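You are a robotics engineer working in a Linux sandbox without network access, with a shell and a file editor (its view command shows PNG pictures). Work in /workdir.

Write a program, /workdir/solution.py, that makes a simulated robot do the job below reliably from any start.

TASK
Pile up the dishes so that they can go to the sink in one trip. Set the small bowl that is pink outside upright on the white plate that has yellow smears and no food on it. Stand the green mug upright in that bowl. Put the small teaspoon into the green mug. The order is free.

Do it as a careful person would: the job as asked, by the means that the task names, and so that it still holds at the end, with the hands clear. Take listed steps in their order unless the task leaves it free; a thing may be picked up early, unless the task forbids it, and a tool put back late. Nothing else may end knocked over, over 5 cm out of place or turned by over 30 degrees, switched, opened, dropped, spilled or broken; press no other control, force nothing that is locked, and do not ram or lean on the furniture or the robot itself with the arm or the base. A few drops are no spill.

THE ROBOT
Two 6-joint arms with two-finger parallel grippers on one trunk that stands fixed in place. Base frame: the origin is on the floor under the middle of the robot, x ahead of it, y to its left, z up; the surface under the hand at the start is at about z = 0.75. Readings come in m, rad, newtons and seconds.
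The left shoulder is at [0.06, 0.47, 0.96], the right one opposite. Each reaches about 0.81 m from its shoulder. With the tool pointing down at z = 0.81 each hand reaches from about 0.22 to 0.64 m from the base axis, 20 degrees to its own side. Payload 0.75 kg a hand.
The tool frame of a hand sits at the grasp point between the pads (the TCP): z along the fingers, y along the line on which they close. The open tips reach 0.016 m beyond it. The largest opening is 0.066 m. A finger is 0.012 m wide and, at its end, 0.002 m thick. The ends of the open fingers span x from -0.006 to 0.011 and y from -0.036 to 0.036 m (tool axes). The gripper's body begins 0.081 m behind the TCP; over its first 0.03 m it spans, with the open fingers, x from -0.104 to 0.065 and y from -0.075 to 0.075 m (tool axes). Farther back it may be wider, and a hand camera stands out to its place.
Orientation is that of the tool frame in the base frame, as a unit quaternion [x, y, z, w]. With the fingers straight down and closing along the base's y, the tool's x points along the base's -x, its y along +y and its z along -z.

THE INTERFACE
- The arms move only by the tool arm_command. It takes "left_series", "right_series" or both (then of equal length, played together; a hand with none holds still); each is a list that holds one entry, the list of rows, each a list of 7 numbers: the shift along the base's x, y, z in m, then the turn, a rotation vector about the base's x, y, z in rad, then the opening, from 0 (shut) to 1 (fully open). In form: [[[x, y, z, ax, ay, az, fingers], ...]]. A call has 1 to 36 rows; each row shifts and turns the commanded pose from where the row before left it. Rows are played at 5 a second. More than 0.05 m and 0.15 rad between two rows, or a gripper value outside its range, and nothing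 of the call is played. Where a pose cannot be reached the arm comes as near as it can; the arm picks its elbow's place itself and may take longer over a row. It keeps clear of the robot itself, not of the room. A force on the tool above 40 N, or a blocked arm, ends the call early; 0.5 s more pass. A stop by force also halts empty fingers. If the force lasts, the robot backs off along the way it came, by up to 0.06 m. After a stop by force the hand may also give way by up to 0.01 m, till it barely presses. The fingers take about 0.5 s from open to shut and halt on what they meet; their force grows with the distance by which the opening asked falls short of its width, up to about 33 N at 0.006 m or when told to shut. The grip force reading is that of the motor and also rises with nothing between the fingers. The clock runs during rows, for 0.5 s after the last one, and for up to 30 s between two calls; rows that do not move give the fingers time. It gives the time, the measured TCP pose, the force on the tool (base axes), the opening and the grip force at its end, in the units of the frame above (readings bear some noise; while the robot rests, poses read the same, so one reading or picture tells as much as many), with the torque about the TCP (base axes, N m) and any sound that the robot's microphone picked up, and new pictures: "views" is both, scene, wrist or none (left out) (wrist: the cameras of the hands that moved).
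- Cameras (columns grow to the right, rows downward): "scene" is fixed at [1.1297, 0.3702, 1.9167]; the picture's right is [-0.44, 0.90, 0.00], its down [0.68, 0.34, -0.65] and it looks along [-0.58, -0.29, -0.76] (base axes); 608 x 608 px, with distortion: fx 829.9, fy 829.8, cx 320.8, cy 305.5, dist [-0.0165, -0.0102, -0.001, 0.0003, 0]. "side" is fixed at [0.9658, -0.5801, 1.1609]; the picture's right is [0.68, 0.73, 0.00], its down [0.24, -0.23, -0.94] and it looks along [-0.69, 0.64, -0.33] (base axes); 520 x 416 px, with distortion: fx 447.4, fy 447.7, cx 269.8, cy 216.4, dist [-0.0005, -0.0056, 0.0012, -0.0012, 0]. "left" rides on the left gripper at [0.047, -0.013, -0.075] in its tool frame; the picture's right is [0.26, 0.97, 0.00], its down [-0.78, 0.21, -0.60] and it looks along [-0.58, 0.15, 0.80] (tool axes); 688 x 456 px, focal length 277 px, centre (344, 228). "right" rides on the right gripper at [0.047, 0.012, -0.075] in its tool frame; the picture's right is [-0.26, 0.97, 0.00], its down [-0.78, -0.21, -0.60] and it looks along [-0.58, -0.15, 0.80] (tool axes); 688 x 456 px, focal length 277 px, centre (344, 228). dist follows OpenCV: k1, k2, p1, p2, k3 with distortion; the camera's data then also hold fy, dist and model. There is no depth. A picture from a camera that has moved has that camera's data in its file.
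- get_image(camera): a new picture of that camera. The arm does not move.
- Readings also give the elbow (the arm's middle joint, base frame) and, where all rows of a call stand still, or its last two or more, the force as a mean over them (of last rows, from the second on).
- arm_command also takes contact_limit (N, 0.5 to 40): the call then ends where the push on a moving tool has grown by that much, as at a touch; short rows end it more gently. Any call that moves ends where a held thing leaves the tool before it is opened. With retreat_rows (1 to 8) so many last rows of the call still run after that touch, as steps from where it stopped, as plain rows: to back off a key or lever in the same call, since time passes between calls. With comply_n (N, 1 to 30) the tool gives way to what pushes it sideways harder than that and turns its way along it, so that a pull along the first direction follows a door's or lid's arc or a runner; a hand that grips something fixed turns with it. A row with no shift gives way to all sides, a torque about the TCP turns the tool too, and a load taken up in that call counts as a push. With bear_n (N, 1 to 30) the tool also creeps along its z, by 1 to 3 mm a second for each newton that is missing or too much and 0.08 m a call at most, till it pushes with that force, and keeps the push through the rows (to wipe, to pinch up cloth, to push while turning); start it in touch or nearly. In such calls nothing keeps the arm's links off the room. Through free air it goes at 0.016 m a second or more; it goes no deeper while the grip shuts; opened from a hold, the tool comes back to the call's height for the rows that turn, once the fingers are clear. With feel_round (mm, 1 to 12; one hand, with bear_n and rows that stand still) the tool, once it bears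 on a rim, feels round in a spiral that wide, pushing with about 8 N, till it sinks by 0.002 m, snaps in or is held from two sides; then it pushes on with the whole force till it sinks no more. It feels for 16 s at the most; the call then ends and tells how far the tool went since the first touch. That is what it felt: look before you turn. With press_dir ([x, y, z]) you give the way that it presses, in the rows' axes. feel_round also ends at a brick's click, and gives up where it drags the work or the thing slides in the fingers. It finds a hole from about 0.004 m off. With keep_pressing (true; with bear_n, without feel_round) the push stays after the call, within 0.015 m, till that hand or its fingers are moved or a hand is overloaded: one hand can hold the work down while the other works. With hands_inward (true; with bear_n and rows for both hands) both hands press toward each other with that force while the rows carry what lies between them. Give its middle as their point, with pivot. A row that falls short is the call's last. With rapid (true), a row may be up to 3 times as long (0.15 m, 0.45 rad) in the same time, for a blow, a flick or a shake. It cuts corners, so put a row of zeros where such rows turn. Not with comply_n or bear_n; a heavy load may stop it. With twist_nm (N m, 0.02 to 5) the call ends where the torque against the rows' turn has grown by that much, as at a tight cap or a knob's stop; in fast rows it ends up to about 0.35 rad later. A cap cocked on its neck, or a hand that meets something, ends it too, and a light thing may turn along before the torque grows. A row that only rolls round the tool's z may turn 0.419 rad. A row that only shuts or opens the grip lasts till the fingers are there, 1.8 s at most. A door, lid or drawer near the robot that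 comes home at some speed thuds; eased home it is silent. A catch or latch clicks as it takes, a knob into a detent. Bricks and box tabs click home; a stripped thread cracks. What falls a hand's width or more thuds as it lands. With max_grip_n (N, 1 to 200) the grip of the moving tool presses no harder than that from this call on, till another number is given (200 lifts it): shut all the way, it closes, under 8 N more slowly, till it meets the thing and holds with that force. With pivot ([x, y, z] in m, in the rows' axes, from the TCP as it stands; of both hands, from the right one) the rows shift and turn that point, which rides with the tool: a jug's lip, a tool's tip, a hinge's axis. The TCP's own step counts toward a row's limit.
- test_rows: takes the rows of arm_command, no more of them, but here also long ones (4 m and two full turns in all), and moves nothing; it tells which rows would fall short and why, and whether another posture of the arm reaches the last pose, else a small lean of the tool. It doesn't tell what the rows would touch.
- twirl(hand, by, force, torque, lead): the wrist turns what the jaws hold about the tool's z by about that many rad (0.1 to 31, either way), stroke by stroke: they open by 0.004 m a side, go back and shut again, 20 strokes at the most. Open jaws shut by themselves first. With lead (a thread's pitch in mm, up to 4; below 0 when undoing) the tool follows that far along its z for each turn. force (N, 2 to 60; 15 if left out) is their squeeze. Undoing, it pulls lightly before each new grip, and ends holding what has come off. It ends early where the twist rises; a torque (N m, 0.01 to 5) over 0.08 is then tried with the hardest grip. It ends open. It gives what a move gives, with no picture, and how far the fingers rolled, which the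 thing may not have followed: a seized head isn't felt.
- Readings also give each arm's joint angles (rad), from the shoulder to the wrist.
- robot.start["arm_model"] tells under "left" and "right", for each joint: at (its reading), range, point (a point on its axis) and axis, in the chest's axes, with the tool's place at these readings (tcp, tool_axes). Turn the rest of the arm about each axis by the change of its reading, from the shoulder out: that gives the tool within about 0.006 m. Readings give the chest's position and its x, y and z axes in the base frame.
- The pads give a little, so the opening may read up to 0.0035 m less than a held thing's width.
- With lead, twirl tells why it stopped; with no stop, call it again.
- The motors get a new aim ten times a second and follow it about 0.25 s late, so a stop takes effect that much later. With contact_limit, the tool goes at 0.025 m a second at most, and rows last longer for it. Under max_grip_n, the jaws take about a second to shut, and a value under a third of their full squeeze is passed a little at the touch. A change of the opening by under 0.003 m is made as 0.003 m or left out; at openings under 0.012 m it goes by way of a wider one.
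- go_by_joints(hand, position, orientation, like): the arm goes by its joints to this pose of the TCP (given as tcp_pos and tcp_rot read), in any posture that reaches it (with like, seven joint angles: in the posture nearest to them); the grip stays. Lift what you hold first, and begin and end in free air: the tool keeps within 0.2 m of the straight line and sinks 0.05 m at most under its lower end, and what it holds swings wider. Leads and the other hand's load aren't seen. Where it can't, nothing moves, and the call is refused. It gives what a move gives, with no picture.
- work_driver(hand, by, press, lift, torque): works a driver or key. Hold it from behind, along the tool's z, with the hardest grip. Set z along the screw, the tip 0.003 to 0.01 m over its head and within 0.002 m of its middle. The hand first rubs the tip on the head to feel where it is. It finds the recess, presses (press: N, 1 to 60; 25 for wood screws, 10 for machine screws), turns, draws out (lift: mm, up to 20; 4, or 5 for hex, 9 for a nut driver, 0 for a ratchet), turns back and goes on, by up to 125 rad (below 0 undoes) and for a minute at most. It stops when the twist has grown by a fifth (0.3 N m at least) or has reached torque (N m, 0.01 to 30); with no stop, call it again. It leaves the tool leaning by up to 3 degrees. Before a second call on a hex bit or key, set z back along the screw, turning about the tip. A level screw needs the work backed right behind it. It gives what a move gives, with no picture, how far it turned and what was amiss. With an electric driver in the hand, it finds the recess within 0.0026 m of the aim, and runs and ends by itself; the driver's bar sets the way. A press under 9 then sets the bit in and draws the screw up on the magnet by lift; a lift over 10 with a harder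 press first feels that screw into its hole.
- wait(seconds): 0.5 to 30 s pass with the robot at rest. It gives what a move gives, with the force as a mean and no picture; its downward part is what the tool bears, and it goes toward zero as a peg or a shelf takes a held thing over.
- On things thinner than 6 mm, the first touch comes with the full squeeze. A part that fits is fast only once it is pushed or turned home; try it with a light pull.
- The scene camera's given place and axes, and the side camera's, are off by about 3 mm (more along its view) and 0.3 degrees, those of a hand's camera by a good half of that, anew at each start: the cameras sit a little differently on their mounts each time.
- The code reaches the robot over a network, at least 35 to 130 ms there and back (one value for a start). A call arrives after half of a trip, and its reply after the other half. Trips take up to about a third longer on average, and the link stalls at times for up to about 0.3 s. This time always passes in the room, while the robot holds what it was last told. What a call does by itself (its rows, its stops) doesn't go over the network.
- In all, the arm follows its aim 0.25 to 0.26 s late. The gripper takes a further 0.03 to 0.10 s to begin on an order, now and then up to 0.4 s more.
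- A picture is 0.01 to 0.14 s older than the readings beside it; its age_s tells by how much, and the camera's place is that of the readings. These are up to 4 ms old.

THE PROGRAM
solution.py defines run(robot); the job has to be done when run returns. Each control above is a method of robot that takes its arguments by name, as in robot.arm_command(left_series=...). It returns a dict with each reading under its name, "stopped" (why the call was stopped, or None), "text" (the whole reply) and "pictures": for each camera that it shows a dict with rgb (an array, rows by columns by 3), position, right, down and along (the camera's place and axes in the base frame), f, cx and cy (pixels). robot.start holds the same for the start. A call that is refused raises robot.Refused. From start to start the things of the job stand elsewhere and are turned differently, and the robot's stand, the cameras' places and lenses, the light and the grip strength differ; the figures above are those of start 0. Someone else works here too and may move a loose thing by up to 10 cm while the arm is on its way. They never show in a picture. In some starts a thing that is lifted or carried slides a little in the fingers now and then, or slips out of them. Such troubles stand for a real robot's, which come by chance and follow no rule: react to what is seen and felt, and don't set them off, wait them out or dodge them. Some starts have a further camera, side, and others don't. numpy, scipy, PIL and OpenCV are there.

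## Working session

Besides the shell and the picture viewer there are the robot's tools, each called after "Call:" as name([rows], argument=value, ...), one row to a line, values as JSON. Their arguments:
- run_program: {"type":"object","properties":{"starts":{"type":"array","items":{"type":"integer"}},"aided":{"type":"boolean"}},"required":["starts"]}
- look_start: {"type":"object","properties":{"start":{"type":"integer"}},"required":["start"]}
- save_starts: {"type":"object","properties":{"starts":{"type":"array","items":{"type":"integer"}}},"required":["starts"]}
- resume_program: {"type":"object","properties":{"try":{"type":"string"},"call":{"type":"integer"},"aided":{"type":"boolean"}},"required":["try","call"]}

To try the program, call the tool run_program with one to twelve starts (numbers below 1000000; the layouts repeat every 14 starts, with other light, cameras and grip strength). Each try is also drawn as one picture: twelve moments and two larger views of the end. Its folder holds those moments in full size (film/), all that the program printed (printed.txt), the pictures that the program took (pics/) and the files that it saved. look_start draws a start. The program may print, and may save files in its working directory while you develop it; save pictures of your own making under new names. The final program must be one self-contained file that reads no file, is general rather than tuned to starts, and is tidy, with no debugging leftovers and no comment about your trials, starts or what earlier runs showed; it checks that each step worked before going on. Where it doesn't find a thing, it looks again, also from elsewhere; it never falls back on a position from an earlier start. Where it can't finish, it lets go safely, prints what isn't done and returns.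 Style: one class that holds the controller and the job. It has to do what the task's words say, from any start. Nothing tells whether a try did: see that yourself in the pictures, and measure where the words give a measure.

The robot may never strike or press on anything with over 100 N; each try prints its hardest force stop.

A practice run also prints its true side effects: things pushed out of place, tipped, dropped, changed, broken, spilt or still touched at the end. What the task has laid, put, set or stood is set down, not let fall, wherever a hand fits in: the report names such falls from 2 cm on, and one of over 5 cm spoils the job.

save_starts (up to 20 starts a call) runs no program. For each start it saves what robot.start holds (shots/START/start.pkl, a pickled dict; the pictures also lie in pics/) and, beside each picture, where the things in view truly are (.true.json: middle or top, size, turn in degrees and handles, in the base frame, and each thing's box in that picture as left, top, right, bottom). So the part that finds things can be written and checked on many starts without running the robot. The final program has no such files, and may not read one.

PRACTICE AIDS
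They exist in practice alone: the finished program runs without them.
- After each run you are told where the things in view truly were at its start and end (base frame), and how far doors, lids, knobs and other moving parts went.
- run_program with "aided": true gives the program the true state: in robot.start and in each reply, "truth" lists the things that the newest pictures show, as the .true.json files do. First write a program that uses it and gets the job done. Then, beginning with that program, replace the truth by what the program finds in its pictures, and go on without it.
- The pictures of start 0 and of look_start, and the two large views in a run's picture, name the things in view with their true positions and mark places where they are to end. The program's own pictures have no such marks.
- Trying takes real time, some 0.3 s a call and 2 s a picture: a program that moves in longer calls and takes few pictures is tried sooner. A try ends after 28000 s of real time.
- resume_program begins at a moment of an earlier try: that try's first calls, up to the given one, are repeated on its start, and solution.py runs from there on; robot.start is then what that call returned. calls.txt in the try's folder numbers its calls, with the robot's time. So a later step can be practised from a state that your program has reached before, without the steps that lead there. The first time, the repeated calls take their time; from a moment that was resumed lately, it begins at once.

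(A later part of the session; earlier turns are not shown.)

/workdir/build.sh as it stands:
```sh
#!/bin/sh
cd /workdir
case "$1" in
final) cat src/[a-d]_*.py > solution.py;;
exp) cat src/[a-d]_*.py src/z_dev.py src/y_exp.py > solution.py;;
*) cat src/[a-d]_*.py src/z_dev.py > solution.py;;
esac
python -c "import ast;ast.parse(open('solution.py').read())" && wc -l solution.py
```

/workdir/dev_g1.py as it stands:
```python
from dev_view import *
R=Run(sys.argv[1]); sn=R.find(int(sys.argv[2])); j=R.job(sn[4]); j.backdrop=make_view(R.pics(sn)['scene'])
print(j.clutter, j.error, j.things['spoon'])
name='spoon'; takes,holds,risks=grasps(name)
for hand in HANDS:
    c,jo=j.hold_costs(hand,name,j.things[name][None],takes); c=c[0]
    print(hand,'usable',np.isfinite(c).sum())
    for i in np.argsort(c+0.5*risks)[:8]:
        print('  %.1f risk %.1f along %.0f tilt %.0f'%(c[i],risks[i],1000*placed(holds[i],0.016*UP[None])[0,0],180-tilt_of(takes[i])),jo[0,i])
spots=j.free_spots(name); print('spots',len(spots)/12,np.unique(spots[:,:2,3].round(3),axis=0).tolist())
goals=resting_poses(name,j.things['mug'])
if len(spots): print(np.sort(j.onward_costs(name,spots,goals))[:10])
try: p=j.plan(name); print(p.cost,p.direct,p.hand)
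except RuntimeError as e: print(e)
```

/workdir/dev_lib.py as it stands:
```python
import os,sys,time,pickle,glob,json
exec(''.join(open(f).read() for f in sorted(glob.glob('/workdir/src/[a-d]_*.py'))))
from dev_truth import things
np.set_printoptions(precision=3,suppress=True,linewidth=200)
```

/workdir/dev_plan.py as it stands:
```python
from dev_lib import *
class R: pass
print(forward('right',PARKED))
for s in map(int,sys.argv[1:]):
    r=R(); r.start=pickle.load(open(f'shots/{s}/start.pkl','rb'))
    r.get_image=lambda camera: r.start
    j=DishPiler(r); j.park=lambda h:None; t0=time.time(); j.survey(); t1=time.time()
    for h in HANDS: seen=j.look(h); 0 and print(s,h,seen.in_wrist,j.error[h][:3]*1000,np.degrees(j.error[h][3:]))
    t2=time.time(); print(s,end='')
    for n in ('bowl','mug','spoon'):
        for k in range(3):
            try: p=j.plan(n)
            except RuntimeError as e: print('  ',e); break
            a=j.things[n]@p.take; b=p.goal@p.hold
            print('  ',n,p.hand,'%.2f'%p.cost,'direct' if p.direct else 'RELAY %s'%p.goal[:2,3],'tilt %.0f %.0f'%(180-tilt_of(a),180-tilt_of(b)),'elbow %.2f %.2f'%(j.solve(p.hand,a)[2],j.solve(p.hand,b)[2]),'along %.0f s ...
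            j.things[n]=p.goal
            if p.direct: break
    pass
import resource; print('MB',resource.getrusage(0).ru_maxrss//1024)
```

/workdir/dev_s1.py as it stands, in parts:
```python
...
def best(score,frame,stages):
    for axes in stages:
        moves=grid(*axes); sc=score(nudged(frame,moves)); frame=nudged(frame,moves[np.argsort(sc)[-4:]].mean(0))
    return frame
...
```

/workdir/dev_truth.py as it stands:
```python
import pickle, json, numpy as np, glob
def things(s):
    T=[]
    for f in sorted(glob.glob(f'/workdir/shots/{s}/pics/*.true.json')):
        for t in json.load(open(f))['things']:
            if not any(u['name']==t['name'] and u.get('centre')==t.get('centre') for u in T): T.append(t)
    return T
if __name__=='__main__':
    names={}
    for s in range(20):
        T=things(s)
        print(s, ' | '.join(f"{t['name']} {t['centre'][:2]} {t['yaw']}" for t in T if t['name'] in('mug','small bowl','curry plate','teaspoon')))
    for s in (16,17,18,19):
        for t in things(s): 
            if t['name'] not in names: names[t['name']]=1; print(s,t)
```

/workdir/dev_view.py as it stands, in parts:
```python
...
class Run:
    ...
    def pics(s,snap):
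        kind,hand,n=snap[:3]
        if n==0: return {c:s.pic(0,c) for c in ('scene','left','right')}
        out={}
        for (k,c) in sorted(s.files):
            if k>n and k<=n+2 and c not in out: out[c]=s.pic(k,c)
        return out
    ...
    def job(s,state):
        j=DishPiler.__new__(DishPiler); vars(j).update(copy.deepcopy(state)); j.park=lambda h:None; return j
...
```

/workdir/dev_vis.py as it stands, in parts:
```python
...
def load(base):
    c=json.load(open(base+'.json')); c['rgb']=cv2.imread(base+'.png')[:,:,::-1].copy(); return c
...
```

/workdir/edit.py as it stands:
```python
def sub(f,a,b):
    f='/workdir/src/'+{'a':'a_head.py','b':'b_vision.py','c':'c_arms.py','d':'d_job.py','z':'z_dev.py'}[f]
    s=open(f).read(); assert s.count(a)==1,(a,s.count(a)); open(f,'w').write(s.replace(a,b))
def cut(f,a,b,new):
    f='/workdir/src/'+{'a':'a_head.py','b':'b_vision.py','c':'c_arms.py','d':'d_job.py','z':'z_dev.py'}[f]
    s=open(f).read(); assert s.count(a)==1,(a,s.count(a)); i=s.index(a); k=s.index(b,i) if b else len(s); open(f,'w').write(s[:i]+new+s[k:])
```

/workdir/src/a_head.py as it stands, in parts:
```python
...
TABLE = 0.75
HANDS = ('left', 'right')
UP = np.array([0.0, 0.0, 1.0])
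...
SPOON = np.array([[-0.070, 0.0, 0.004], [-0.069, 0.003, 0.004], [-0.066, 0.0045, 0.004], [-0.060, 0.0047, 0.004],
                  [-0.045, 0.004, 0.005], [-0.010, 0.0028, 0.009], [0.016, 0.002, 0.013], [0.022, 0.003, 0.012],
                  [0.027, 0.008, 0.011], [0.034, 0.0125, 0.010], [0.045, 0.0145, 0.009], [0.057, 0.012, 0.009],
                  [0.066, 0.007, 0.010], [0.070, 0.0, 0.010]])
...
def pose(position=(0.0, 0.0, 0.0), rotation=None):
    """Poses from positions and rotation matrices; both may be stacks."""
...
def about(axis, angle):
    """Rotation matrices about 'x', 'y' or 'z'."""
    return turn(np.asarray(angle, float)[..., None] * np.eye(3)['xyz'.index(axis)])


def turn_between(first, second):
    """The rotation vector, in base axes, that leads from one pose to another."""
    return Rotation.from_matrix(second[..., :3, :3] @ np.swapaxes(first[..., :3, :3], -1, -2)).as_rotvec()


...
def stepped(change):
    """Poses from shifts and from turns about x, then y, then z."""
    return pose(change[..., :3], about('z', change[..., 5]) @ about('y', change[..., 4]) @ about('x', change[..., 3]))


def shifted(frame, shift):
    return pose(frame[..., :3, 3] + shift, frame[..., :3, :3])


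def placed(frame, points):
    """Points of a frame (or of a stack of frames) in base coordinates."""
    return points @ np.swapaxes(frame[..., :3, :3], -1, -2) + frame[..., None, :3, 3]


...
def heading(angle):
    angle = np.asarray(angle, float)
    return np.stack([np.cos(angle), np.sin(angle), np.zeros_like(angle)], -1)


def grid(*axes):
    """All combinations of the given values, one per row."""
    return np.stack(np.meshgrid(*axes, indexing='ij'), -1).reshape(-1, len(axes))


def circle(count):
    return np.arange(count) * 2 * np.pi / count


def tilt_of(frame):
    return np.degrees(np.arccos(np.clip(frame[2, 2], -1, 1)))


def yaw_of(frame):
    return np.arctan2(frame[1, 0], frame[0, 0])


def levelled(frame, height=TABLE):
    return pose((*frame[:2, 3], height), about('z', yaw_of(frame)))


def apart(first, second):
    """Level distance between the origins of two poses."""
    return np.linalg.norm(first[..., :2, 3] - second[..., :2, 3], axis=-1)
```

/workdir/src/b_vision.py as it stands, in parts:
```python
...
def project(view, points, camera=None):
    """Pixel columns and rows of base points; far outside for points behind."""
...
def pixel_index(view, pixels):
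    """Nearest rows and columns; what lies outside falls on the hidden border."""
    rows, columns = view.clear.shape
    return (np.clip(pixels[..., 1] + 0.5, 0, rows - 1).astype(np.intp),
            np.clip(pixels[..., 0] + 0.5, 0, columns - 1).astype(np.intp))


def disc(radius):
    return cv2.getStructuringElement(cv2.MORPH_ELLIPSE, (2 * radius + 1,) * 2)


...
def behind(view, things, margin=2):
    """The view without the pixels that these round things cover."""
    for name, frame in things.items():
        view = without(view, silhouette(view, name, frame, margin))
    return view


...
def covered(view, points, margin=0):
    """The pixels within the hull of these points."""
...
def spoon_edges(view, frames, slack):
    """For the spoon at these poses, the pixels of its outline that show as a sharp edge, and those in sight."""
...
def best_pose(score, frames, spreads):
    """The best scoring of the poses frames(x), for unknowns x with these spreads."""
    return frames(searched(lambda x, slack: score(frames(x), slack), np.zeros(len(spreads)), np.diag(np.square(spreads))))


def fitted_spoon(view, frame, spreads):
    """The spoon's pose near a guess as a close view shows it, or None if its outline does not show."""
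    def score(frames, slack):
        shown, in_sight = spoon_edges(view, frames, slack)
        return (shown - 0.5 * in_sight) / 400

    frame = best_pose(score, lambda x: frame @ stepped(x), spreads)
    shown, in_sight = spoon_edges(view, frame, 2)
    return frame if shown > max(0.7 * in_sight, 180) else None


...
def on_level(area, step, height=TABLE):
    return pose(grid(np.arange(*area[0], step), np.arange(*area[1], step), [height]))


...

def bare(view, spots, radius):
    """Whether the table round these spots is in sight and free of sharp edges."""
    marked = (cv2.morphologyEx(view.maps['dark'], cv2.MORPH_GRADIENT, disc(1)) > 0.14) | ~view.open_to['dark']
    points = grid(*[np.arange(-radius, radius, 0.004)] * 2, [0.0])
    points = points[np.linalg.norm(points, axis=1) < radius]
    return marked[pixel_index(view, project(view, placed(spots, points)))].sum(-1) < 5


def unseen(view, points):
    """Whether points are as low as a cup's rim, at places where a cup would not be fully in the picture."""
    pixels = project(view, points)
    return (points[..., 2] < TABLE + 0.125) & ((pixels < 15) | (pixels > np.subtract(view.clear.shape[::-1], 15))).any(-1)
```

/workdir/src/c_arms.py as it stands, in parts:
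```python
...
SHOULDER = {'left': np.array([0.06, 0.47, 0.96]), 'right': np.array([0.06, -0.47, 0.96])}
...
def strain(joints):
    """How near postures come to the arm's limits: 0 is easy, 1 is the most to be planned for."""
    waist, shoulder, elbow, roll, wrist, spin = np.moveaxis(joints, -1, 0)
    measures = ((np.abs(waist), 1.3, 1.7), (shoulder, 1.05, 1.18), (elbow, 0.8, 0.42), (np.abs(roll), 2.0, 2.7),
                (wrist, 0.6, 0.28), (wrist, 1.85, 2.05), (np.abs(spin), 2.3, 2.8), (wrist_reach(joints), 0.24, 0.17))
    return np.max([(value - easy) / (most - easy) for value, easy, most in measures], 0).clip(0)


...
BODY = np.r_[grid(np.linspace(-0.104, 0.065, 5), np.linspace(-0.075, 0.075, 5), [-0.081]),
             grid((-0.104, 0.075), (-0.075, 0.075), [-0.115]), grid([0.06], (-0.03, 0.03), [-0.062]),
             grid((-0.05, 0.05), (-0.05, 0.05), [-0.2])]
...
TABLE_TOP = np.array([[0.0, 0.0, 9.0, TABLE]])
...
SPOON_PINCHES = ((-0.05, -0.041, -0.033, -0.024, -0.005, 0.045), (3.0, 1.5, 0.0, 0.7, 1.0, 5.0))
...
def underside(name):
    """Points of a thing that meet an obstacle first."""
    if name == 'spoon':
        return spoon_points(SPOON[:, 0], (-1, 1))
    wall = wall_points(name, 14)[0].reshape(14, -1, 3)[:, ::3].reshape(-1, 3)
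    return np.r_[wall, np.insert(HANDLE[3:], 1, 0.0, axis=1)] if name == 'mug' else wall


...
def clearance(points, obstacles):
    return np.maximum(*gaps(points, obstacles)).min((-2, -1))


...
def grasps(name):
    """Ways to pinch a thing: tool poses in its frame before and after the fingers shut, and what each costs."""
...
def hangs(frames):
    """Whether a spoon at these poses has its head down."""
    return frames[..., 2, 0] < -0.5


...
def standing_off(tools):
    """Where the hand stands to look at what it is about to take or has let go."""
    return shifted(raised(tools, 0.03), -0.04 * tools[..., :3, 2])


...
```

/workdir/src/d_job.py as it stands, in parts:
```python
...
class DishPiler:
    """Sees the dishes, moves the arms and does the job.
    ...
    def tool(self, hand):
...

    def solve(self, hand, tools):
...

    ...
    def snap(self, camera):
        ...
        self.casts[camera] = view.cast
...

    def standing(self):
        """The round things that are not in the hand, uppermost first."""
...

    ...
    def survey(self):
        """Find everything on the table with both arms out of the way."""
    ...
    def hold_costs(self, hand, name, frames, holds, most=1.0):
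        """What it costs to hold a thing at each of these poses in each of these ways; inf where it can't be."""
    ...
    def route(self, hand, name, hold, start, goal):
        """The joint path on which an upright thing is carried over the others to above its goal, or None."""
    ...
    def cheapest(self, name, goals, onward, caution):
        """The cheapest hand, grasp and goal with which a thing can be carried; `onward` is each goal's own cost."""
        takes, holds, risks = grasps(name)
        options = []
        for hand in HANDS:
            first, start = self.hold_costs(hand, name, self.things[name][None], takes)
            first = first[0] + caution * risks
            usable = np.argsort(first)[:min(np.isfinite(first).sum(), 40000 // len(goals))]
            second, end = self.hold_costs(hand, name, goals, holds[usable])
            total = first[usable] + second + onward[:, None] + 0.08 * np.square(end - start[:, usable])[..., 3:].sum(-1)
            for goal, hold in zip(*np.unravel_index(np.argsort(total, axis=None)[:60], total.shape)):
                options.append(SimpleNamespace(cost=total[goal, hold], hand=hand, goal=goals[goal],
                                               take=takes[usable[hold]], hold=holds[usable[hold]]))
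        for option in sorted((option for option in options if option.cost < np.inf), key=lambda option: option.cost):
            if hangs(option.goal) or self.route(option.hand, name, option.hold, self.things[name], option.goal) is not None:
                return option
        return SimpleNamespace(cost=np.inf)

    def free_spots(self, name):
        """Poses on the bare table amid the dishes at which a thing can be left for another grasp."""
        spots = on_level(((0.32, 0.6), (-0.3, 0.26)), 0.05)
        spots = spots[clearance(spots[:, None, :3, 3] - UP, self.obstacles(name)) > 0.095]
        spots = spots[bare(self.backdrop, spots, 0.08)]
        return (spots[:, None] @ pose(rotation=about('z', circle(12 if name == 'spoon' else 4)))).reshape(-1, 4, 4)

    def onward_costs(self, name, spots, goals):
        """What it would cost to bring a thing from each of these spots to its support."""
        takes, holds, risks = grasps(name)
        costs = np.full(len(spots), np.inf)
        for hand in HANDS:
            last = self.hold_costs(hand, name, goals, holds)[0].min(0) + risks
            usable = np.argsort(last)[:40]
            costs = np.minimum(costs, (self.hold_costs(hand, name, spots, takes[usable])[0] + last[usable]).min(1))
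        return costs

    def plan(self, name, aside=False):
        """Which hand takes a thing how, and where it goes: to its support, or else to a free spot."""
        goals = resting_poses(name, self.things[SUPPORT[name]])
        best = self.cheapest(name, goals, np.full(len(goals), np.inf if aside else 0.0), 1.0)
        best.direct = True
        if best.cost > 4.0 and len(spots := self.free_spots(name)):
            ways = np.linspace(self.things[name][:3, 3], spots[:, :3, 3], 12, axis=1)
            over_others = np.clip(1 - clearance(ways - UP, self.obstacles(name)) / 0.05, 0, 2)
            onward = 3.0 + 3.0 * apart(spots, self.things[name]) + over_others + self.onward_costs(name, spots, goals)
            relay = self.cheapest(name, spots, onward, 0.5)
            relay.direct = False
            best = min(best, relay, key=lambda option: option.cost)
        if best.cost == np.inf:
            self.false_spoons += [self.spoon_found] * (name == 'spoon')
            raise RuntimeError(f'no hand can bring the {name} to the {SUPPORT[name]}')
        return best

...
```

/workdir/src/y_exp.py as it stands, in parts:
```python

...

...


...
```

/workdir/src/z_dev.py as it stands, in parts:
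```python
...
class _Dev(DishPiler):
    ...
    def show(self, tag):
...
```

View /workdir/viz/a.png

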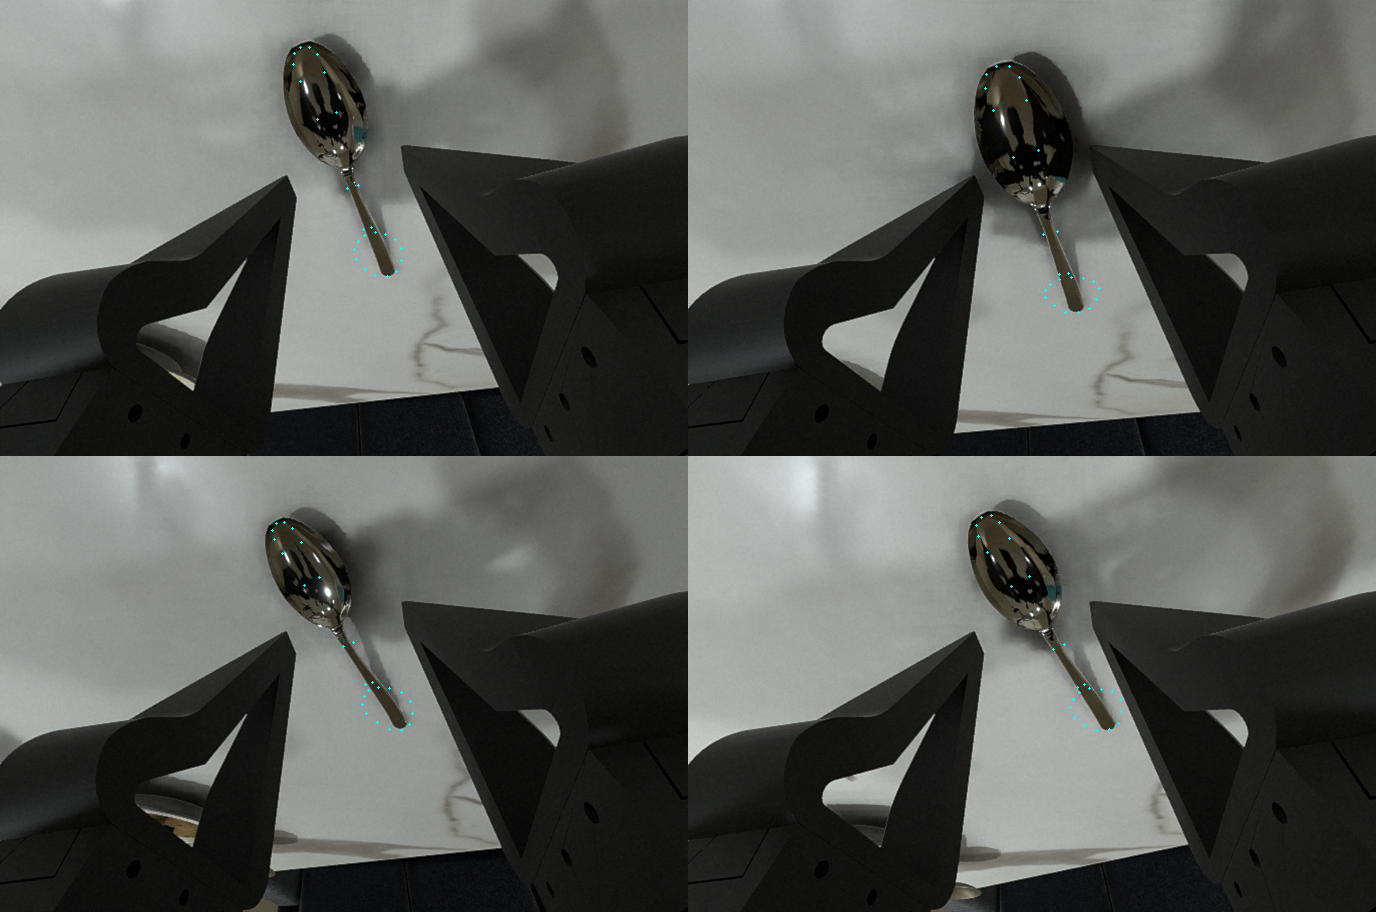

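```bash
cd /workdir && cat > dev_g3.py <<'EOF'
from dev_view import *
from multiprocessing import Pool
def one(tag):
    R=Run(tag); out=[]
    for sn in R.snaps:
        if sn[0]!='sight': continue
        kind,hand,n,before,after,T=sn; j=R.job(before); P=R.pics(sn)
        class Rob:
            def get_image(s,camera): return {'pictures':{camera:P[camera]}}
        j.robot=Rob(); v=behind(j.snap(hand),j.standing(),4)
        hk=j.tool(hand)[2,3]<0.775
        spreads = (0.014, 0.012, 0.002 if hk else 0.006, 0.06, 0.05, 0.07)
        def score(frames, slack):
            shown, in_sight = spoon_edges(v, frames, slack)
            return (shown - 0.5 * in_sight) / 400
        fr=levelled(j.things['spoon']); res=[]
        for g in (fr,fr@pose(rotation=about('z',np.pi))):
            f=best_pose(score, lambda x: g @ stepped(x), spreads); a,b=spoon_edges(v,f,2); res.append((a,b,score(f,2)))
        dy=(np.degrees(yaw_of(fr))-T['spoon']['yaw']+180)%360-180
        out.append((tag,n+1,dy,j.tool(hand)[2,3],*res[0],*res[1]))
    return out
if __name__=='__main__':
    tags=[d.split('/')[1] for d in sorted(glob.glob('runs/*/log.pkl')) if int(d.split('/')[1][:3]) in (16,17,25,28)]
    with Pool(os.cpu_count()) as p: rows=sum(p.map(one,tags),[])
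    pickle.dump(rows,open('/tmp/g3.pkl','wb'))
    d=np.array([r[6]-r[9] for r in rows]); print(len(d),np.percentile(d,[1,5,25,50,75]))
    for r in rows:
        if r[6]-r[9]<0.12: print('%s %d dy%.0f z%.3f  %.0f/%.0f %.2f  rev %.0f/%.0f %.2f'%r)
EOF
nproc; timeout 560 python dev_g3.py
```

```text
2
372 [-0.283  0.184  0.311  0.418  0.521]
017_start87 291 dy-4 z0.853  381/387 0.47  rev 377/454 0.38
025_start106 93 dy0 z0.790  94/278 -0.11  rev 224/480 -0.04
028_start112 71 dy-14 z0.788  17/28 0.01  rev 25/107 -0.07
028_start116 81 dy174 z0.858  181/207 0.19  rev 225/233 0.27
028_start116 87 dy176 z0.861  298/414 0.23  rev 411/420 0.50
028_start116 89 dy177 z0.792  403/540 0.33  rev 531/558 0.63
028_start116 97 dy-179 z0.767  338/492 0.23  rev 470/480 0.58
028_start116 109 dy179 z0.857  286/370 0.25  rev 396/396 0.49
028_start116 111 dy-177 z0.797  390/525 0.32  rev 538/539 0.67
028_start116 114 dy-178 z0.788  371/547 0.24  rev 559/563 0.70
```

```bash
cd /workdir && cat > /tmp/e1.py <<'EOF'
import sys; sys.path.insert(0,'/workdir')
from edit import *
sub('b', '''    """The spoon's pose near a guess as a close view shows it, or None if its outline does not show."""''',
 '''    """The spoon's pose near a guess, either way round, as a close view shows it, or None if its outline does not show."""''')
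sub('b', '''    frame = best_pose(score, lambda x: frame @ stepped(x), spreads)
    shown, in_sight = spoon_edges(view, frame, 2)
''', '''    guesses = frame @ pose(rotation=about('z', circle(2)))
    frame = max((best_pose(score, lambda x: guess @ stepped(x), spreads) for guess in guesses), key=lambda fit: score(fit, 2))
    shown, in_sight = spoon_edges(view, frame, 2)
''')
cut('b', 'def bare(view, spots, radius):', 'def unseen', '''def marks_under(view, name, frame, spots):
    """For a thing now at `frame`, how many points under it at each spot are out of sight or show a sharp edge."""
    marked = (cv2.morphologyEx(view.maps['dark'], cv2.MORPH_GRADIENT, disc(1)) > 0.14) | ~view.open_to['dark']
    marked &= ~covered(view, placed(frame, underside(name)), 5)
    points = grid(*[np.arange(-0.08, 0.081, 0.004)] * 2, [0.0])
    points = points[np.abs(points[:, 1]) < 0.04 if name == 'spoon' else np.linalg.norm(points, axis=1) < 0.08]
    return marked[pixel_index(view, project(view, placed(spots, points)))].sum(-1)


''')
cut('d', '    def free_spots(self, name):', '    def onward_costs', '''    def free_spots(self, name):
        """Poses on the table amid the dishes at which a thing can be left for another grasp, and what each costs."""
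        frame, obstacles = self.things[name], self.obstacles(name)
        spots = on_level(((0.32, 0.6), (-0.3, 0.26)), 0.05)
        spots = spots[clearance(spots[:, None, :3, 3] - UP, obstacles) > 0.095]
        spots = (spots[:, None] @ pose(rotation=about('z', circle(12 if name == 'spoon' else 4)))).reshape(-1, 4, 4)
        ways = np.linspace(frame[:3, 3], spots[:, :3, 3], 12, axis=1)
        over_others = np.clip(1 - clearance(ways - UP, obstacles) / 0.05, 0, 2)
        return spots, 3.0 * apart(spots, frame) + over_others + 0.1 * marks_under(self.backdrop, name, frame, spots)

''')
sub('d', '''        if best.cost > 4.0 and len(spots := self.free_spots(name)):
            ways = np.linspace(self.things[name][:3, 3], spots[:, :3, 3], 12, axis=1)
            over_others = np.clip(1 - clearance(ways - UP, self.obstacles(name)) / 0.05, 0, 2)
            onward = 3.0 + 3.0 * apart(spots, self.things[name]) + over_others + self.onward_costs(name, spots, goals)
            relay = self.cheapest(name, spots, onward, 0.5)
''', '''        if best.cost > 4.0:
            spots, costs = self.free_spots(name)
            relay = self.cheapest(name, spots, 3.0 + costs + self.onward_costs(name, spots, goals), 0.5)
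''')
EOF
python /tmp/e1.py && ./build.sh && sed -i 's/^spots=j.free_spots(name); .*/spots,sc=j.free_spots(name); print(len(spots),np.percentile(sc,[10,50,90]))/; s/print(p.cost,p.direct,p.hand)/print(p.cost,p.direct,p.hand,p.goal[:2,3],yaw_of(p.goal))/' dev_g1.py && time python dev_g1.py 028_start116 74 | tail -3;  python dev_plan.py 0 2 3 4 6 8 13 14 16 17 18 20 22 27 | grep -v bowl | grep -v 'mug.*direct'
```

```text
1664 solution.py
408 [ 0.412  1.238 71.153]
[0.328 0.328 0.328 0.328 0.328 0.328 0.328 0.328 0.328 0.328]
10.642085343928219 False right [ 0.47 -0.2 ] -2.617993877991495
[[-1.     0.     0.002  0.25 ]
 [ 0.     1.     0.    -0.47 ]
 [-0.002  0.    -1.     1.098]
 [ 0.     0.     0.     1.   ]]
   spoon right 9.12 RELAY [ 0.47 -0.2 ] tilt 36 36 elbow 0.81 1.72 along -5 skew -15
   spoon right 1.32 direct tilt 18 90 elbow 1.02 1.52 along -33 skew 0
   spoon right 6.45 RELAY [ 0.52 -0.2 ] tilt 36 36 elbow 0.93 1.19 along -24 skew 15
   spoon right 1.27 direct tilt 27 81 elbow 1.03 2.12 along -33 skew 0
   spoon right 7.37 RELAY [0.37 0.1 ] tilt 27 27 elbow 1.02 0.92 along -5 skew 0
   spoon left 3.17 direct tilt 9 63 elbow 1.45 1.19 along -33 skew 0
   spoon right 5.97 RELAY [ 0.47 -0.2 ] tilt 18 18 elbow 0.92 1.69 along -5 skew 0
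   spoon right 1.80 direct tilt 9 63 elbow 1.06 1.44 along -33 skew 0
   spoon right 6.93 RELAY [ 0.52 -0.05] tilt 36 36 elbow 1.00 0.92 along -24 skew -15
   spoon left 2.23 direct tilt 36 36 elbow 1.00 1.40 along -33 skew 15
   spoon right 5.98 RELAY [ 0.52 -0.3 ] tilt 27 27 elbow 1.16 1.08 along -33 skew -30
   spoon right 1.16 direct tilt 18 54 elbow 1.80 1.67 along -33 skew 0
   spoon right 4.62 RELAY [ 0.52 -0.2 ] tilt 27 27 elbow 0.95 1.14 along -33 skew 0
   spoon right 1.62 direct tilt 9 63 elbow 1.14 2.12 along -33 skew 0
   spoon right 8.06 RELAY [ 0.47 -0.2 ] tilt 36 36 elbow 0.88 1.73 along -5 skew -15
   spoon right 1.36 direct tilt 18 90 elbow 1.01 1.54 along -33 skew 0
   spoon right 5.65 RELAY [ 0.52 -0.2 ] tilt 27 27 elbow 0.92 1.12 along -5 skew 0
   spoon right 1.11 direct tilt 27 45 elbow 1.18 1.82 along -33 skew 0
   spoon right 6.04 RELAY [ 0.52 -0.25] tilt 27 27 elbow 0.92 1.54 along -33 skew 0
   spoon right 2.74 direct tilt 0 72 elbow 1.20 1.54 along -33 skew 0
   spoon right 7.21 RELAY [ 0.42 -0.2 ] tilt 27 27 elbow 0.93 1.60 along -33 skew 0
   spoon right 2.78 direct tilt 27 45 elbow 1.65 1.69 along -33 skew 0
   spoon right 5.40 RELAY [ 0.47 -0.05] tilt 36 36 elbow 0.97 1.21 along -33 skew -15
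   spoon left 1.17 direct tilt 27 45 elbow 0.98 1.46 along -33 skew 0
   spoon right 5.51 RELAY [ 0.57 -0.3 ] tilt 27 27 elbow 1.18 1.17 along -33 skew -30
   spoon right 1.47 direct tilt 0 72 elbow 1.05 1.77 along -33 skew 0
   spoon right 4.56 RELAY [ 0.52 -0.2 ] tilt 27 27 elbow 0.93 1.15 along -33 skew 0
   spoon right 0.88 direct tilt 9 63 elbow 1.16 1.53 along -33 skew 0
MB 503
real	0m1.975s
user	0m1.804s
sys	0m0.344s
```

```bash
cd /workdir && cat > /tmp/e1.py <<'EOF'
import sys; sys.path.insert(0,'/workdir')
from edit import *
sub('d', '''        spots = spots[clearance(spots[:, None, :3, 3] - UP, obstacles) > 0.095]
''', '''        room = clearance(spots[:, None, :3, 3] - UP, obstacles)
        spots = spots[room >= min(0.095, room.max())]
''')
EOF
python /tmp/e1.py && ./build.sh && cat > dev_plan4.py <<'EOF'
from dev_lib import *
from multiprocessing import Pool
class R: pass
def one(s):
    rng=np.random.default_rng(s)
    r=R(); r.start=pickle.load(open(f'shots/{s}/start.pkl','rb'))
    r.get_image=lambda camera: r.start
    j=DishPiler(r); j.park=lambda h:None; j.survey(); out='%2d'%s
    for n in ('bowl','mug'):
        for k in range(3):
            p=j.plan(n); j.things[n]=p.goal
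            if p.direct: break
    s0=j.things['spoon']
    for k in range(10):
        while True:
            f=pose(s0[:3,3]+heading(rng.uniform(0,7))*rng.uniform(0.0,0.1),about('z',rng.uniform(0,7)))
            if clearance(placed(f,SPOON*(1,0,0))-UP,j.obstacles('spoon'))>0.01: break
        j.things['spoon']=f
        try:
            p=j.plan('spoon'); out+=' %4.1f%s'%(p.cost,' ' if p.direct else 'R')
            if p.cost>13: out+='(%.2f %.2f %.0f)'%(*f[:2,3],np.degrees(yaw_of(f)))
        except RuntimeError: out+=' NONE(%.2f %.2f %.0f | %.2f %.2f)'%(*f[:2,3],np.degrees(yaw_of(f)),*j.things['plate'][:2,3])
    return out
if __name__=='__main__':
    with Pool(2) as p: print('\n'.join(p.map(one,map(int,sys.argv[1:]))))
EOF
time python dev_plan4.py $(seq 28 41)
```

```text
1665 solution.py
28 NONE(0.73 -0.13 -53 | 0.29 -0.05) NONE(0.65 -0.10 132 | 0.29 -0.05) 17.2R(0.74 -0.12 -146)  4.7   0.9   7.0R  2.3   7.2R 16.6R(0.70 -0.06 -168)  1.6 
29  5.6R  0.7   0.7   5.1R 11.2R  6.5R  1.5   2.5   7.0R  4.0 
30  1.4   1.6   8.8R  6.1R  8.4R 11.4   1.5   1.5   1.5  NONE(0.64 -0.10 128 | 0.30 -0.20)
31 NONE(0.64 -0.21 -90 | 0.37 -0.14)  2.3   1.7   1.8   6.5R NONE(0.66 -0.19 121 | 0.37 -0.14)  2.3   5.3  NONE(0.67 -0.15 -83 | 0.37 -0.14) NONE(0.70 -0.23 130 | 0.37 -0.14)
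32 13.6R(0.56 -0.03 151)  4.8   5.1R  2.1   1.4   5.5R  5.5R  3.4   5.1   6.9R
33  4.8  13.4R(0.61 -0.05 144)  4.9   2.5   1.6   0.9   5.9R NONE(0.70 -0.06 119 | 0.38 -0.11)  3.7   6.7 
34  7.8   2.9   7.4R NONE(0.64 -0.03 -88 | 0.28 -0.00)  2.1   3.6   3.5   3.3   2.2   2.1 
35  2.2   1.8   2.7   3.2   1.8   5.3R  5.3R 12.3   2.1   2.1 
36  0.8   2.4   4.3   4.4R  4.3R  0.8   5.7R  1.1   1.2   0.8 
37  1.0   4.3R  1.0  NONE(0.63 -0.15 -80 | 0.30 -0.18)  3.4   4.3   4.7R  1.0   4.3   0.8 
38  2.3   1.4   6.4R  1.3   5.8R  4.9R  6.1R  1.5   6.2R  4.5 
39  1.3   3.2   0.9   3.2   0.9   2.6   1.3   4.7R  2.6   4.4R
40  1.2   8.6   6.7R  1.6   1.4  NONE(0.65 -0.09 -49 | 0.30 -0.07)  2.3   6.8R NONE(0.62 -0.09 145 | 0.30 -0.07)  9.7 
41  4.3  NONE(0.70 -0.24 140 | 0.33 -0.06)  3.7   1.3   4.6R  1.9   9.5   3.2   1.6   3.4 
real	0m47.028s
user	1m17.135s
sys	0m5.183s
```

```bash
cd /workdir && cat > dev_g4.py <<'EOF'
from dev_lib import *
class R: pass
s=int(sys.argv[1]); r=R(); r.start=pickle.load(open(f'shots/{s}/start.pkl','rb'))
r.get_image=lambda camera: r.start
j=DishPiler(r); j.park=lambda h:None; j.survey()
for n in ('bowl','mug'):
    for k in range(3):
        p=j.plan(n); j.things[n]=p.goal
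        if p.direct: break
x,y,a=map(float,sys.argv[2:5]); f=j.things['spoon']=pose((x,y,TABLE),about('z',np.radians(a)))
name='spoon'; takes,holds,risks=grasps(name); print(j.clutter)
for hand in HANDS[1:]:
    c,jo=j.hold_costs(hand,name,f[None],takes); c=c[0]
    print(hand,'usable',np.isfinite(c).sum())
    tools=f@takes; st=strain(j.solve(hand,np.stack([tools,standing_off(tools),shifted(tools,0.06*UP)])))
    room=clearance(placed(tools,BODY),np.r_[j.obstacles(name),TABLE_TOP])
    for i in np.argsort(st.max(0))[:14]:
        print('  %.1f risk %.1f along %.0f tilt %.0f skew %.0f'%(c[i],risks[i],1000*placed(holds[i],0.016*UP[None])[0,0],180-tilt_of(takes[i]),np.degrees(turn_between(holds[i],takes[i])[2])),jo[0,i],st[:,i],'%.3f'%room[i])
EOF
python dev_g4.py 31 0.64 -0.21 -90; python dev_g4.py 37 0.63 -0.15 -80
```

```text
[[ 0.     0.     0.07   2.   ]
 [ 0.673 -0.407  0.1    0.795]
 [ 0.529  0.347  0.05   0.85 ]
 [ 0.671  0.31   0.05   0.85 ]
 [ 0.836  0.2    0.05   0.85 ]
 [ 0.248 -0.33   0.05   0.785]]
right usable 56
  inf risk 5.7 along -5 tilt 36 skew -30 [0.292 0.96  1.137 0.694 0.682 1.917] [0. 0. 0.] -0.026
  inf risk 5.7 along -5 tilt 36 skew -30 [ 0.292  0.96   1.137  0.694  0.682 -1.224] [0. 0. 0.] -0.003
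  inf risk 6.0 along -5 tilt 45 skew -30 [0.258 0.946 1.253 1.063 0.612 1.548] [0. 0. 0.] -0.043
  inf risk 6.0 along -5 tilt 45 skew -30 [ 0.258  0.946  1.253  1.063  0.612 -1.593] [0. 0. 0.] -0.020
  2.7 risk 5.4 along -5 tilt 27 skew -30 [ 0.327  1.008  0.972  0.414  0.84  -0.949] [0. 0. 0.] 0.014
  inf risk 5.4 along -5 tilt 27 skew -30 [0.327 1.008 0.972 0.414 0.84  2.193] [0. 0. 0.] -0.004
  2.1 risk 5.0 along -50 tilt 36 skew -30 [ 0.37   1.014  1.025  0.621  0.686 -1.082] [0. 0. 0.] 0.017
  inf risk 2.4 along -24 tilt 27 skew -30 [0.359 1.036 0.915 0.392 0.855 2.244] [0. 0. 0.] -0.004
  2.9 risk 14.3 along 45 tilt 18 skew -45 [ 0.305  0.975  0.991  0.183  0.903 -0.574] [0. 0. 0.] 0.013
  inf risk 14.5 along 45 tilt 27 skew -45 [ 0.278  0.896  1.2    0.368  0.66  -0.756] [0. 0. 0.] 0.001
  inf risk 7.0 along 45 tilt 45 skew -15 [ 0.124  1.025  1.085  0.949  0.938 -1.739] [0. 0. 0.] -0.030
  inf risk 7.0 along 45 tilt 45 skew -15 [0.124 1.025 1.085 0.949 0.938 1.403] [0. 0. 0.] -0.048
  inf risk 6.6 along 45 tilt 36 skew -15 [ 0.167  1.018  1.017  0.716  0.951 -1.524] [0. 0. 0.] -0.015
  inf risk 6.6 along 45 tilt 36 skew -15 [0.167 1.018 1.017 0.716 0.951 1.618] [0. 0. 0.] -0.026
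[[ 0.     0.     0.07   2.   ]
 [ 0.674 -0.461  0.1    0.795]
 [ 0.535  0.296  0.05   0.85 ]
 [ 0.407 -0.502  0.05   0.85 ]
 [ 0.44  -0.62   0.1    0.99 ]
 [ 0.248 -0.39   0.05   0.785]]
right usable 60
  2.4 risk 3.0 along -24 tilt 45 skew -30 [ 0.372  1.049  1.034  0.941  0.718 -1.48 ] [0. 0. 0.] 0.015
  inf risk 3.0 along -24 tilt 45 skew -30 [0.372 1.049 1.034 0.941 0.718 1.662] [0. 0. 0.] -0.003
  2.4 risk 6.0 along -5 tilt 45 skew -30 [ 0.338  1.036  1.061  0.956  0.733 -1.523] [0. 0. 0.] 0.015
  inf risk 6.0 along -5 tilt 45 skew -30 [0.338 1.036 1.061 0.956 0.733 1.618] [0. 0. 0.] -0.003
  0.4 risk 10.5 along -5 tilt 27 skew -45 [ 0.445  1.041  0.904  0.316  0.804 -0.69 ] [0. 0. 0.] 0.044
  inf risk 10.0 along 45 tilt 45 skew -30 [0.246 1.015 1.106 0.977 0.784 1.526] [0. 0. 0.] -0.012
  3.2 risk 9.7 along 45 tilt 36 skew -30 [ 0.285  1.026  1.     0.69   0.839 -1.338] [0. 0. 0.] 0.019
  inf risk 9.7 along 45 tilt 36 skew -30 [0.285 1.026 1.    0.69  0.839 1.804] [0. 0. 0.] 0.002
  inf risk 10.0 along 45 tilt 45 skew -30 [ 0.246  1.015  1.106  0.977  0.784 -1.616] [0. 0. 0.] 0.005
  0.0 risk 14.5 along 45 tilt 27 skew -45 [ 0.358  0.992  1.004  0.373  0.783 -0.819] [0. 0. 0.] 0.040
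  1.1 risk 14.8 along 45 tilt 36 skew -45 [ 0.328  0.94   1.179  0.664  0.598 -1.109] [0.005 0.    0.   ] 0.023
  2.7 risk 14.8 along 45 tilt 36 skew -45 [0.328 0.94  1.179 0.664 0.598 2.032] [0.005 0.    0.   ] 0.014
  0.4 risk 6.7 along -50 tilt 36 skew -45 [ 0.497  1.022  1.008  0.49   0.591 -0.8  ] [0.027 0.    0.   ] 0.030
  0.4 risk 5.2 along -41 tilt 36 skew -45 [ 0.482  1.011  1.031  0.51   0.587 -0.832] [0.039 0.    0.   ] 0.030
```

```bash
cd /workdir && cat > /tmp/e1.py <<'EOF'
import sys; sys.path.insert(0,'/workdir')
from edit import *
sub('d', '''            if hangs(option.goal) or self.route(option.hand, name, option.hold, self.things[name], option.goal) is not None:
''', '''            gripped = self.things[name] @ option.take @ np.linalg.inv(option.hold)
            if hangs(option.goal) or self.route(option.hand, name, option.hold, gripped, option.goal) is not None:
''')
EOF
python /tmp/e1.py && ./build.sh && time python dev_plan4.py $(seq 28 41)
```

```text
1666 solution.py
28 NONE(0.73 -0.13 -53 | 0.29 -0.05) 14.3R(0.65 -0.10 132) 16.7R(0.74 -0.12 -146)  4.7   0.9   7.0R  2.3   7.2R 16.6R(0.70 -0.06 -168)  1.6 
29  5.6R  0.7   0.7   5.1R 10.1R  6.5R  1.5   2.5   7.0R  4.0 
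30  1.4   1.6   7.2R  6.1R  8.4R 11.4   1.5   1.5   1.5  14.0R(0.64 -0.10 128)
31  9.0R  2.3   1.7   1.8   6.5R  8.9R  2.3   5.3  13.3R(0.67 -0.15 -83) 12.4R
32  7.9R  4.8   5.1R  2.1   1.4   5.5R  5.5R  3.4   5.1   6.9R
33  4.8  11.7R  4.9   2.5   1.6   0.9   5.9R NONE(0.70 -0.06 119 | 0.38 -0.11)  3.7   6.7 
34  7.8   2.9   7.4R 15.8R(0.64 -0.03 -88)  2.1   3.6   3.5   3.3   2.2   2.1 
35  2.2   1.8   2.7   3.2   1.8   5.3R  5.3R  7.0R  2.1   2.1 
36  0.8   2.4   4.3   4.4R  4.3R  0.8   5.7R  1.1   1.2   0.8 
37  1.0   4.3R  1.0   7.5R  3.4   4.3   4.7R  1.0   4.3   0.8 
38  2.3   1.4   6.4R  1.3   5.8R  4.9R  6.1R  1.5   6.2R  4.5 
39  1.3   3.2   0.9   3.2   0.9   2.6   1.3   4.7R  2.6   4.4R
40  1.2   8.6   6.7R  1.6   1.4  NONE(0.65 -0.09 -49 | 0.30 -0.07)  2.3   6.8R  8.7R  9.7 
41  4.3  10.0R  3.7   1.3   4.6R  1.9   6.4R  3.2   1.6   3.4 
real	0m47.870s
user	1m18.520s
sys	0m4.768s
```

```bash
cd /workdir && grep -n "gripped" src/d_job.py && cat dev_k8.py && cat > dev_g5.py <<'EOF'
from dev_lib import *
class R: pass
r=R(); r.start=pickle.load(open('shots/40/start.pkl','rb'))
r.get_image=lambda camera: r.start
j=DishPiler(r); j.park=lambda h:None; j.survey()
for n in ('bowl','mug'):
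    for k in range(3):
        p=j.plan(n); j.things[n]=p.goal
        if p.direct: break
def G(skews,leans):
    down = pose(rotation=about('y', np.pi))
    along, skew, pitch, flip, lean = grid(SPOON_PINCHES[0], np.radians(skews), np.radians(np.arange(-45, 46, 9)), (0.0, np.pi), np.radians(leans)).T
    pinch = pose(along[:, None] * (1, 0, 0) + 0.002 * UP)
    tools = pose(rotation=about('x',lean)@about('y', pitch) @ about('z', flip)) @ down @ pose((0.0, 0.0, -0.016))
    return pinch @ pose(rotation=about('z', skew)) @ tools
sh=SHOULDER['right']; a=np.radians(33)
for nm,T in (('now',G(np.arange(-45,46,15),[0])),('skew60',G(np.arange(-60,61,15),[0])),('lean12',G(np.arange(-45,46,15),[-12,0,12]))):
    print(nm)
    for d in (0.68,0.70,0.72,0.74,0.76,0.78):
        fr=pose((sh+d*heading(a))*(1,1,0)+TABLE*UP,about('z',a+np.radians(np.arange(0,181,15))))
        c=j.hold_costs('right','spoon',fr,T)[0].min(1); print('  %.2f'%d,' '.join('%4.1f'%v for v in c))
EOF
python dev_g5.py; python - <<'EOF'
import json,glob,numpy as np
out=[]
for s in range(14):
    T=json.load(open(glob.glob(f'/workdir/shots/{s}/**/*scene.true.json',recursive=True)[0])); T=T.get('things') if isinstance(T,dict) else T
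    t=[t for t in T if t['name']=='teaspoon'][0]; v=np.subtract(t['centre'][:2],(0.06,-0.47))
    out.append('%d: d%.2f rel%.0f'%(s,np.hypot(*v),(t['yaw']-np.degrees(np.arctan2(v[1],v[0]))+180)%360-180))
print(out)
EOF
```

```text
405:            gripped = self.things[name] @ option.take @ np.linalg.inv(option.hold)
406:            if hangs(option.goal) or self.route(option.hand, name, option.hold, gripped, option.goal) is not None:
from dev_view import *
rows=[]
for d in sorted(glob.glob('runs/*/log.pkl')):
    tag=d.split('/')[1]
    if int(tag[:3])<int(sys.argv[1]): continue
    R=Run(tag); L={e[0]:e for e in R.log}
    for sn in R.snaps:
        if sn[0]!='sight': continue
        _,hand,n,before,after,T=sn
        e=L.get(n+2)
        if not e or e[1]!='arm_command' or e[2][hand+'_series'][0][-1][6]>0.01: continue
        j=R.job(after); t=j.tool(hand); sp=j.things['spoon']; loc=(np.linalg.inv(sp)@t@np.array([0,0,.016,1]))[:3]*1000
        skew=np.degrees(np.arcsin(t[:3,1]@sp[:3,0])); g0=e[3][hand+'_finger_gap']; out='ok'; k=n+3; gs=[g0]; hang=False
        while k in L:
            _,name,kw,rep=L[k]; k+=1
            if name!='arm_command': continue
            if hand+'_series' not in kw or kw[hand+'_series'][0][-1][6]>0.02: break
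            g=rep[hand+'_finger_gap']; hang|=rep[hand+'_tcp_pos'][2]>0.95
            if g<0.0007: out='DROP'; break
            gs.append(g)
        if g0<0.0007: out='miss'
        elif out=='ok' and gs[-1]<0.003: out='roll0' if g0<0.003 else 'roll'
        elif out=='DROP' and gs[-1]<0.003: out='rollDROP'
        head_cam=np.sign(t[:3,0]@sp[:3,0])
        rows.append((tag[1:3]+':'+tag[9:],n,out,'H' if hang else '-',g0*1000,T['spoon']['tilt'],loc[0],np.degrees(np.arcsin(t[2,1])),np.degrees(np.arcsin(t[:3,2]@sp[:3,0])),skew,head_cam,e[3][hand+'_finger_force'],e[3][hand+'_contact_force'][2],j.joints[hand][2]))
rows.sort(key=lambda r:(r[2],r[6]))
for r in rows:
    if abs(r[7])<float(sys.argv[2]): print('%s %3d %-5s%s g%4.1f T%-3d al %3.0f roll %2.0f pitch %3.0f skew %3.0f cam %2.0f grip %2.0f Fz %2.0f el %.2f'%r)
now
  0.68  0.0  0.0  0.0  0.0  0.4  1.3  4.5  0.8  0.3  0.0  0.0  0.0  0.0
  0.70  0.0  0.0  0.0  0.4  0.5  3.6  inf  3.4  0.4  0.5  0.2  0.0  0.0
  0.72  0.4  0.4  0.4  0.6  2.9  inf  inf  inf  2.5  0.6  0.5  0.4  0.5
  0.74  0.6  0.6  1.0  2.4  4.2  inf  inf  inf  4.6  3.0  1.6  0.9  0.8
  0.76  3.1  3.1  3.5  4.2  inf  inf  inf  inf  inf  4.8  4.0  3.5  3.4
  0.78  5.0  5.5  inf  inf  inf  inf  inf  inf  inf  inf  inf  inf  inf
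skew60
  0.68  0.0  0.0  0.0  0.0  0.0  0.4  1.0  0.4  0.1  0.0  0.0  0.0  0.0
  0.70  0.0  0.0  0.0  0.4  0.5  1.3  3.3  1.1  0.4  0.5  0.2  0.0  0.0
  0.72  0.4  0.4  0.4  0.5  0.9  3.2  inf  3.2  1.2  0.6  0.5  0.4  0.5
  0.74  0.6  0.6  1.0  2.4  3.8  inf  inf  inf  3.8  3.0  1.6  0.9  0.8
  0.76  3.1  3.1  3.5  4.2  inf  inf  inf  inf  inf  4.8  4.0  3.5  3.4
  0.78  5.0  5.5  inf  inf  inf  inf  inf  inf  inf  inf  inf  inf  inf
lean12
  0.68  0.0  0.0  0.0  0.0  0.0  0.4  1.3  0.3  0.0  0.0  0.0  0.0  0.0
  0.70  0.0  0.0  0.0  0.1  0.5  1.3  4.9  1.3  0.4  0.2  0.0  0.0  0.0
  0.72  0.3  0.3  0.4  0.6  1.4  4.9  inf  5.1  1.5  0.6  0.5  0.4  0.5
  0.74  0.6  0.6  1.0  2.2  4.2  inf  inf  inf  4.6  2.8  1.6  0.9  0.8
  0.76  3.0  3.1  3.5  4.2  inf  inf  inf  inf  inf  4.8  4.0  3.5  3.4
  0.78  5.0  5.5  inf  inf  inf  inf  inf  inf  inf  inf  inf  inf  inf
['0: d0.69 rel-155', '1: d0.60 rel-50', '2: d0.66 rel171', '3: d0.63 rel161', '4: d0.61 rel146', '5: d0.67 rel-26', '6: d0.65 rel-145', '7: d0.60 rel-78', '8: d0.57 rel172', '9: d0.56 rel39', '10: d0.60 rel76', '11: d0.58 rel14', '12: d0.69 rel-49', '13: d0.62 rel158']
```

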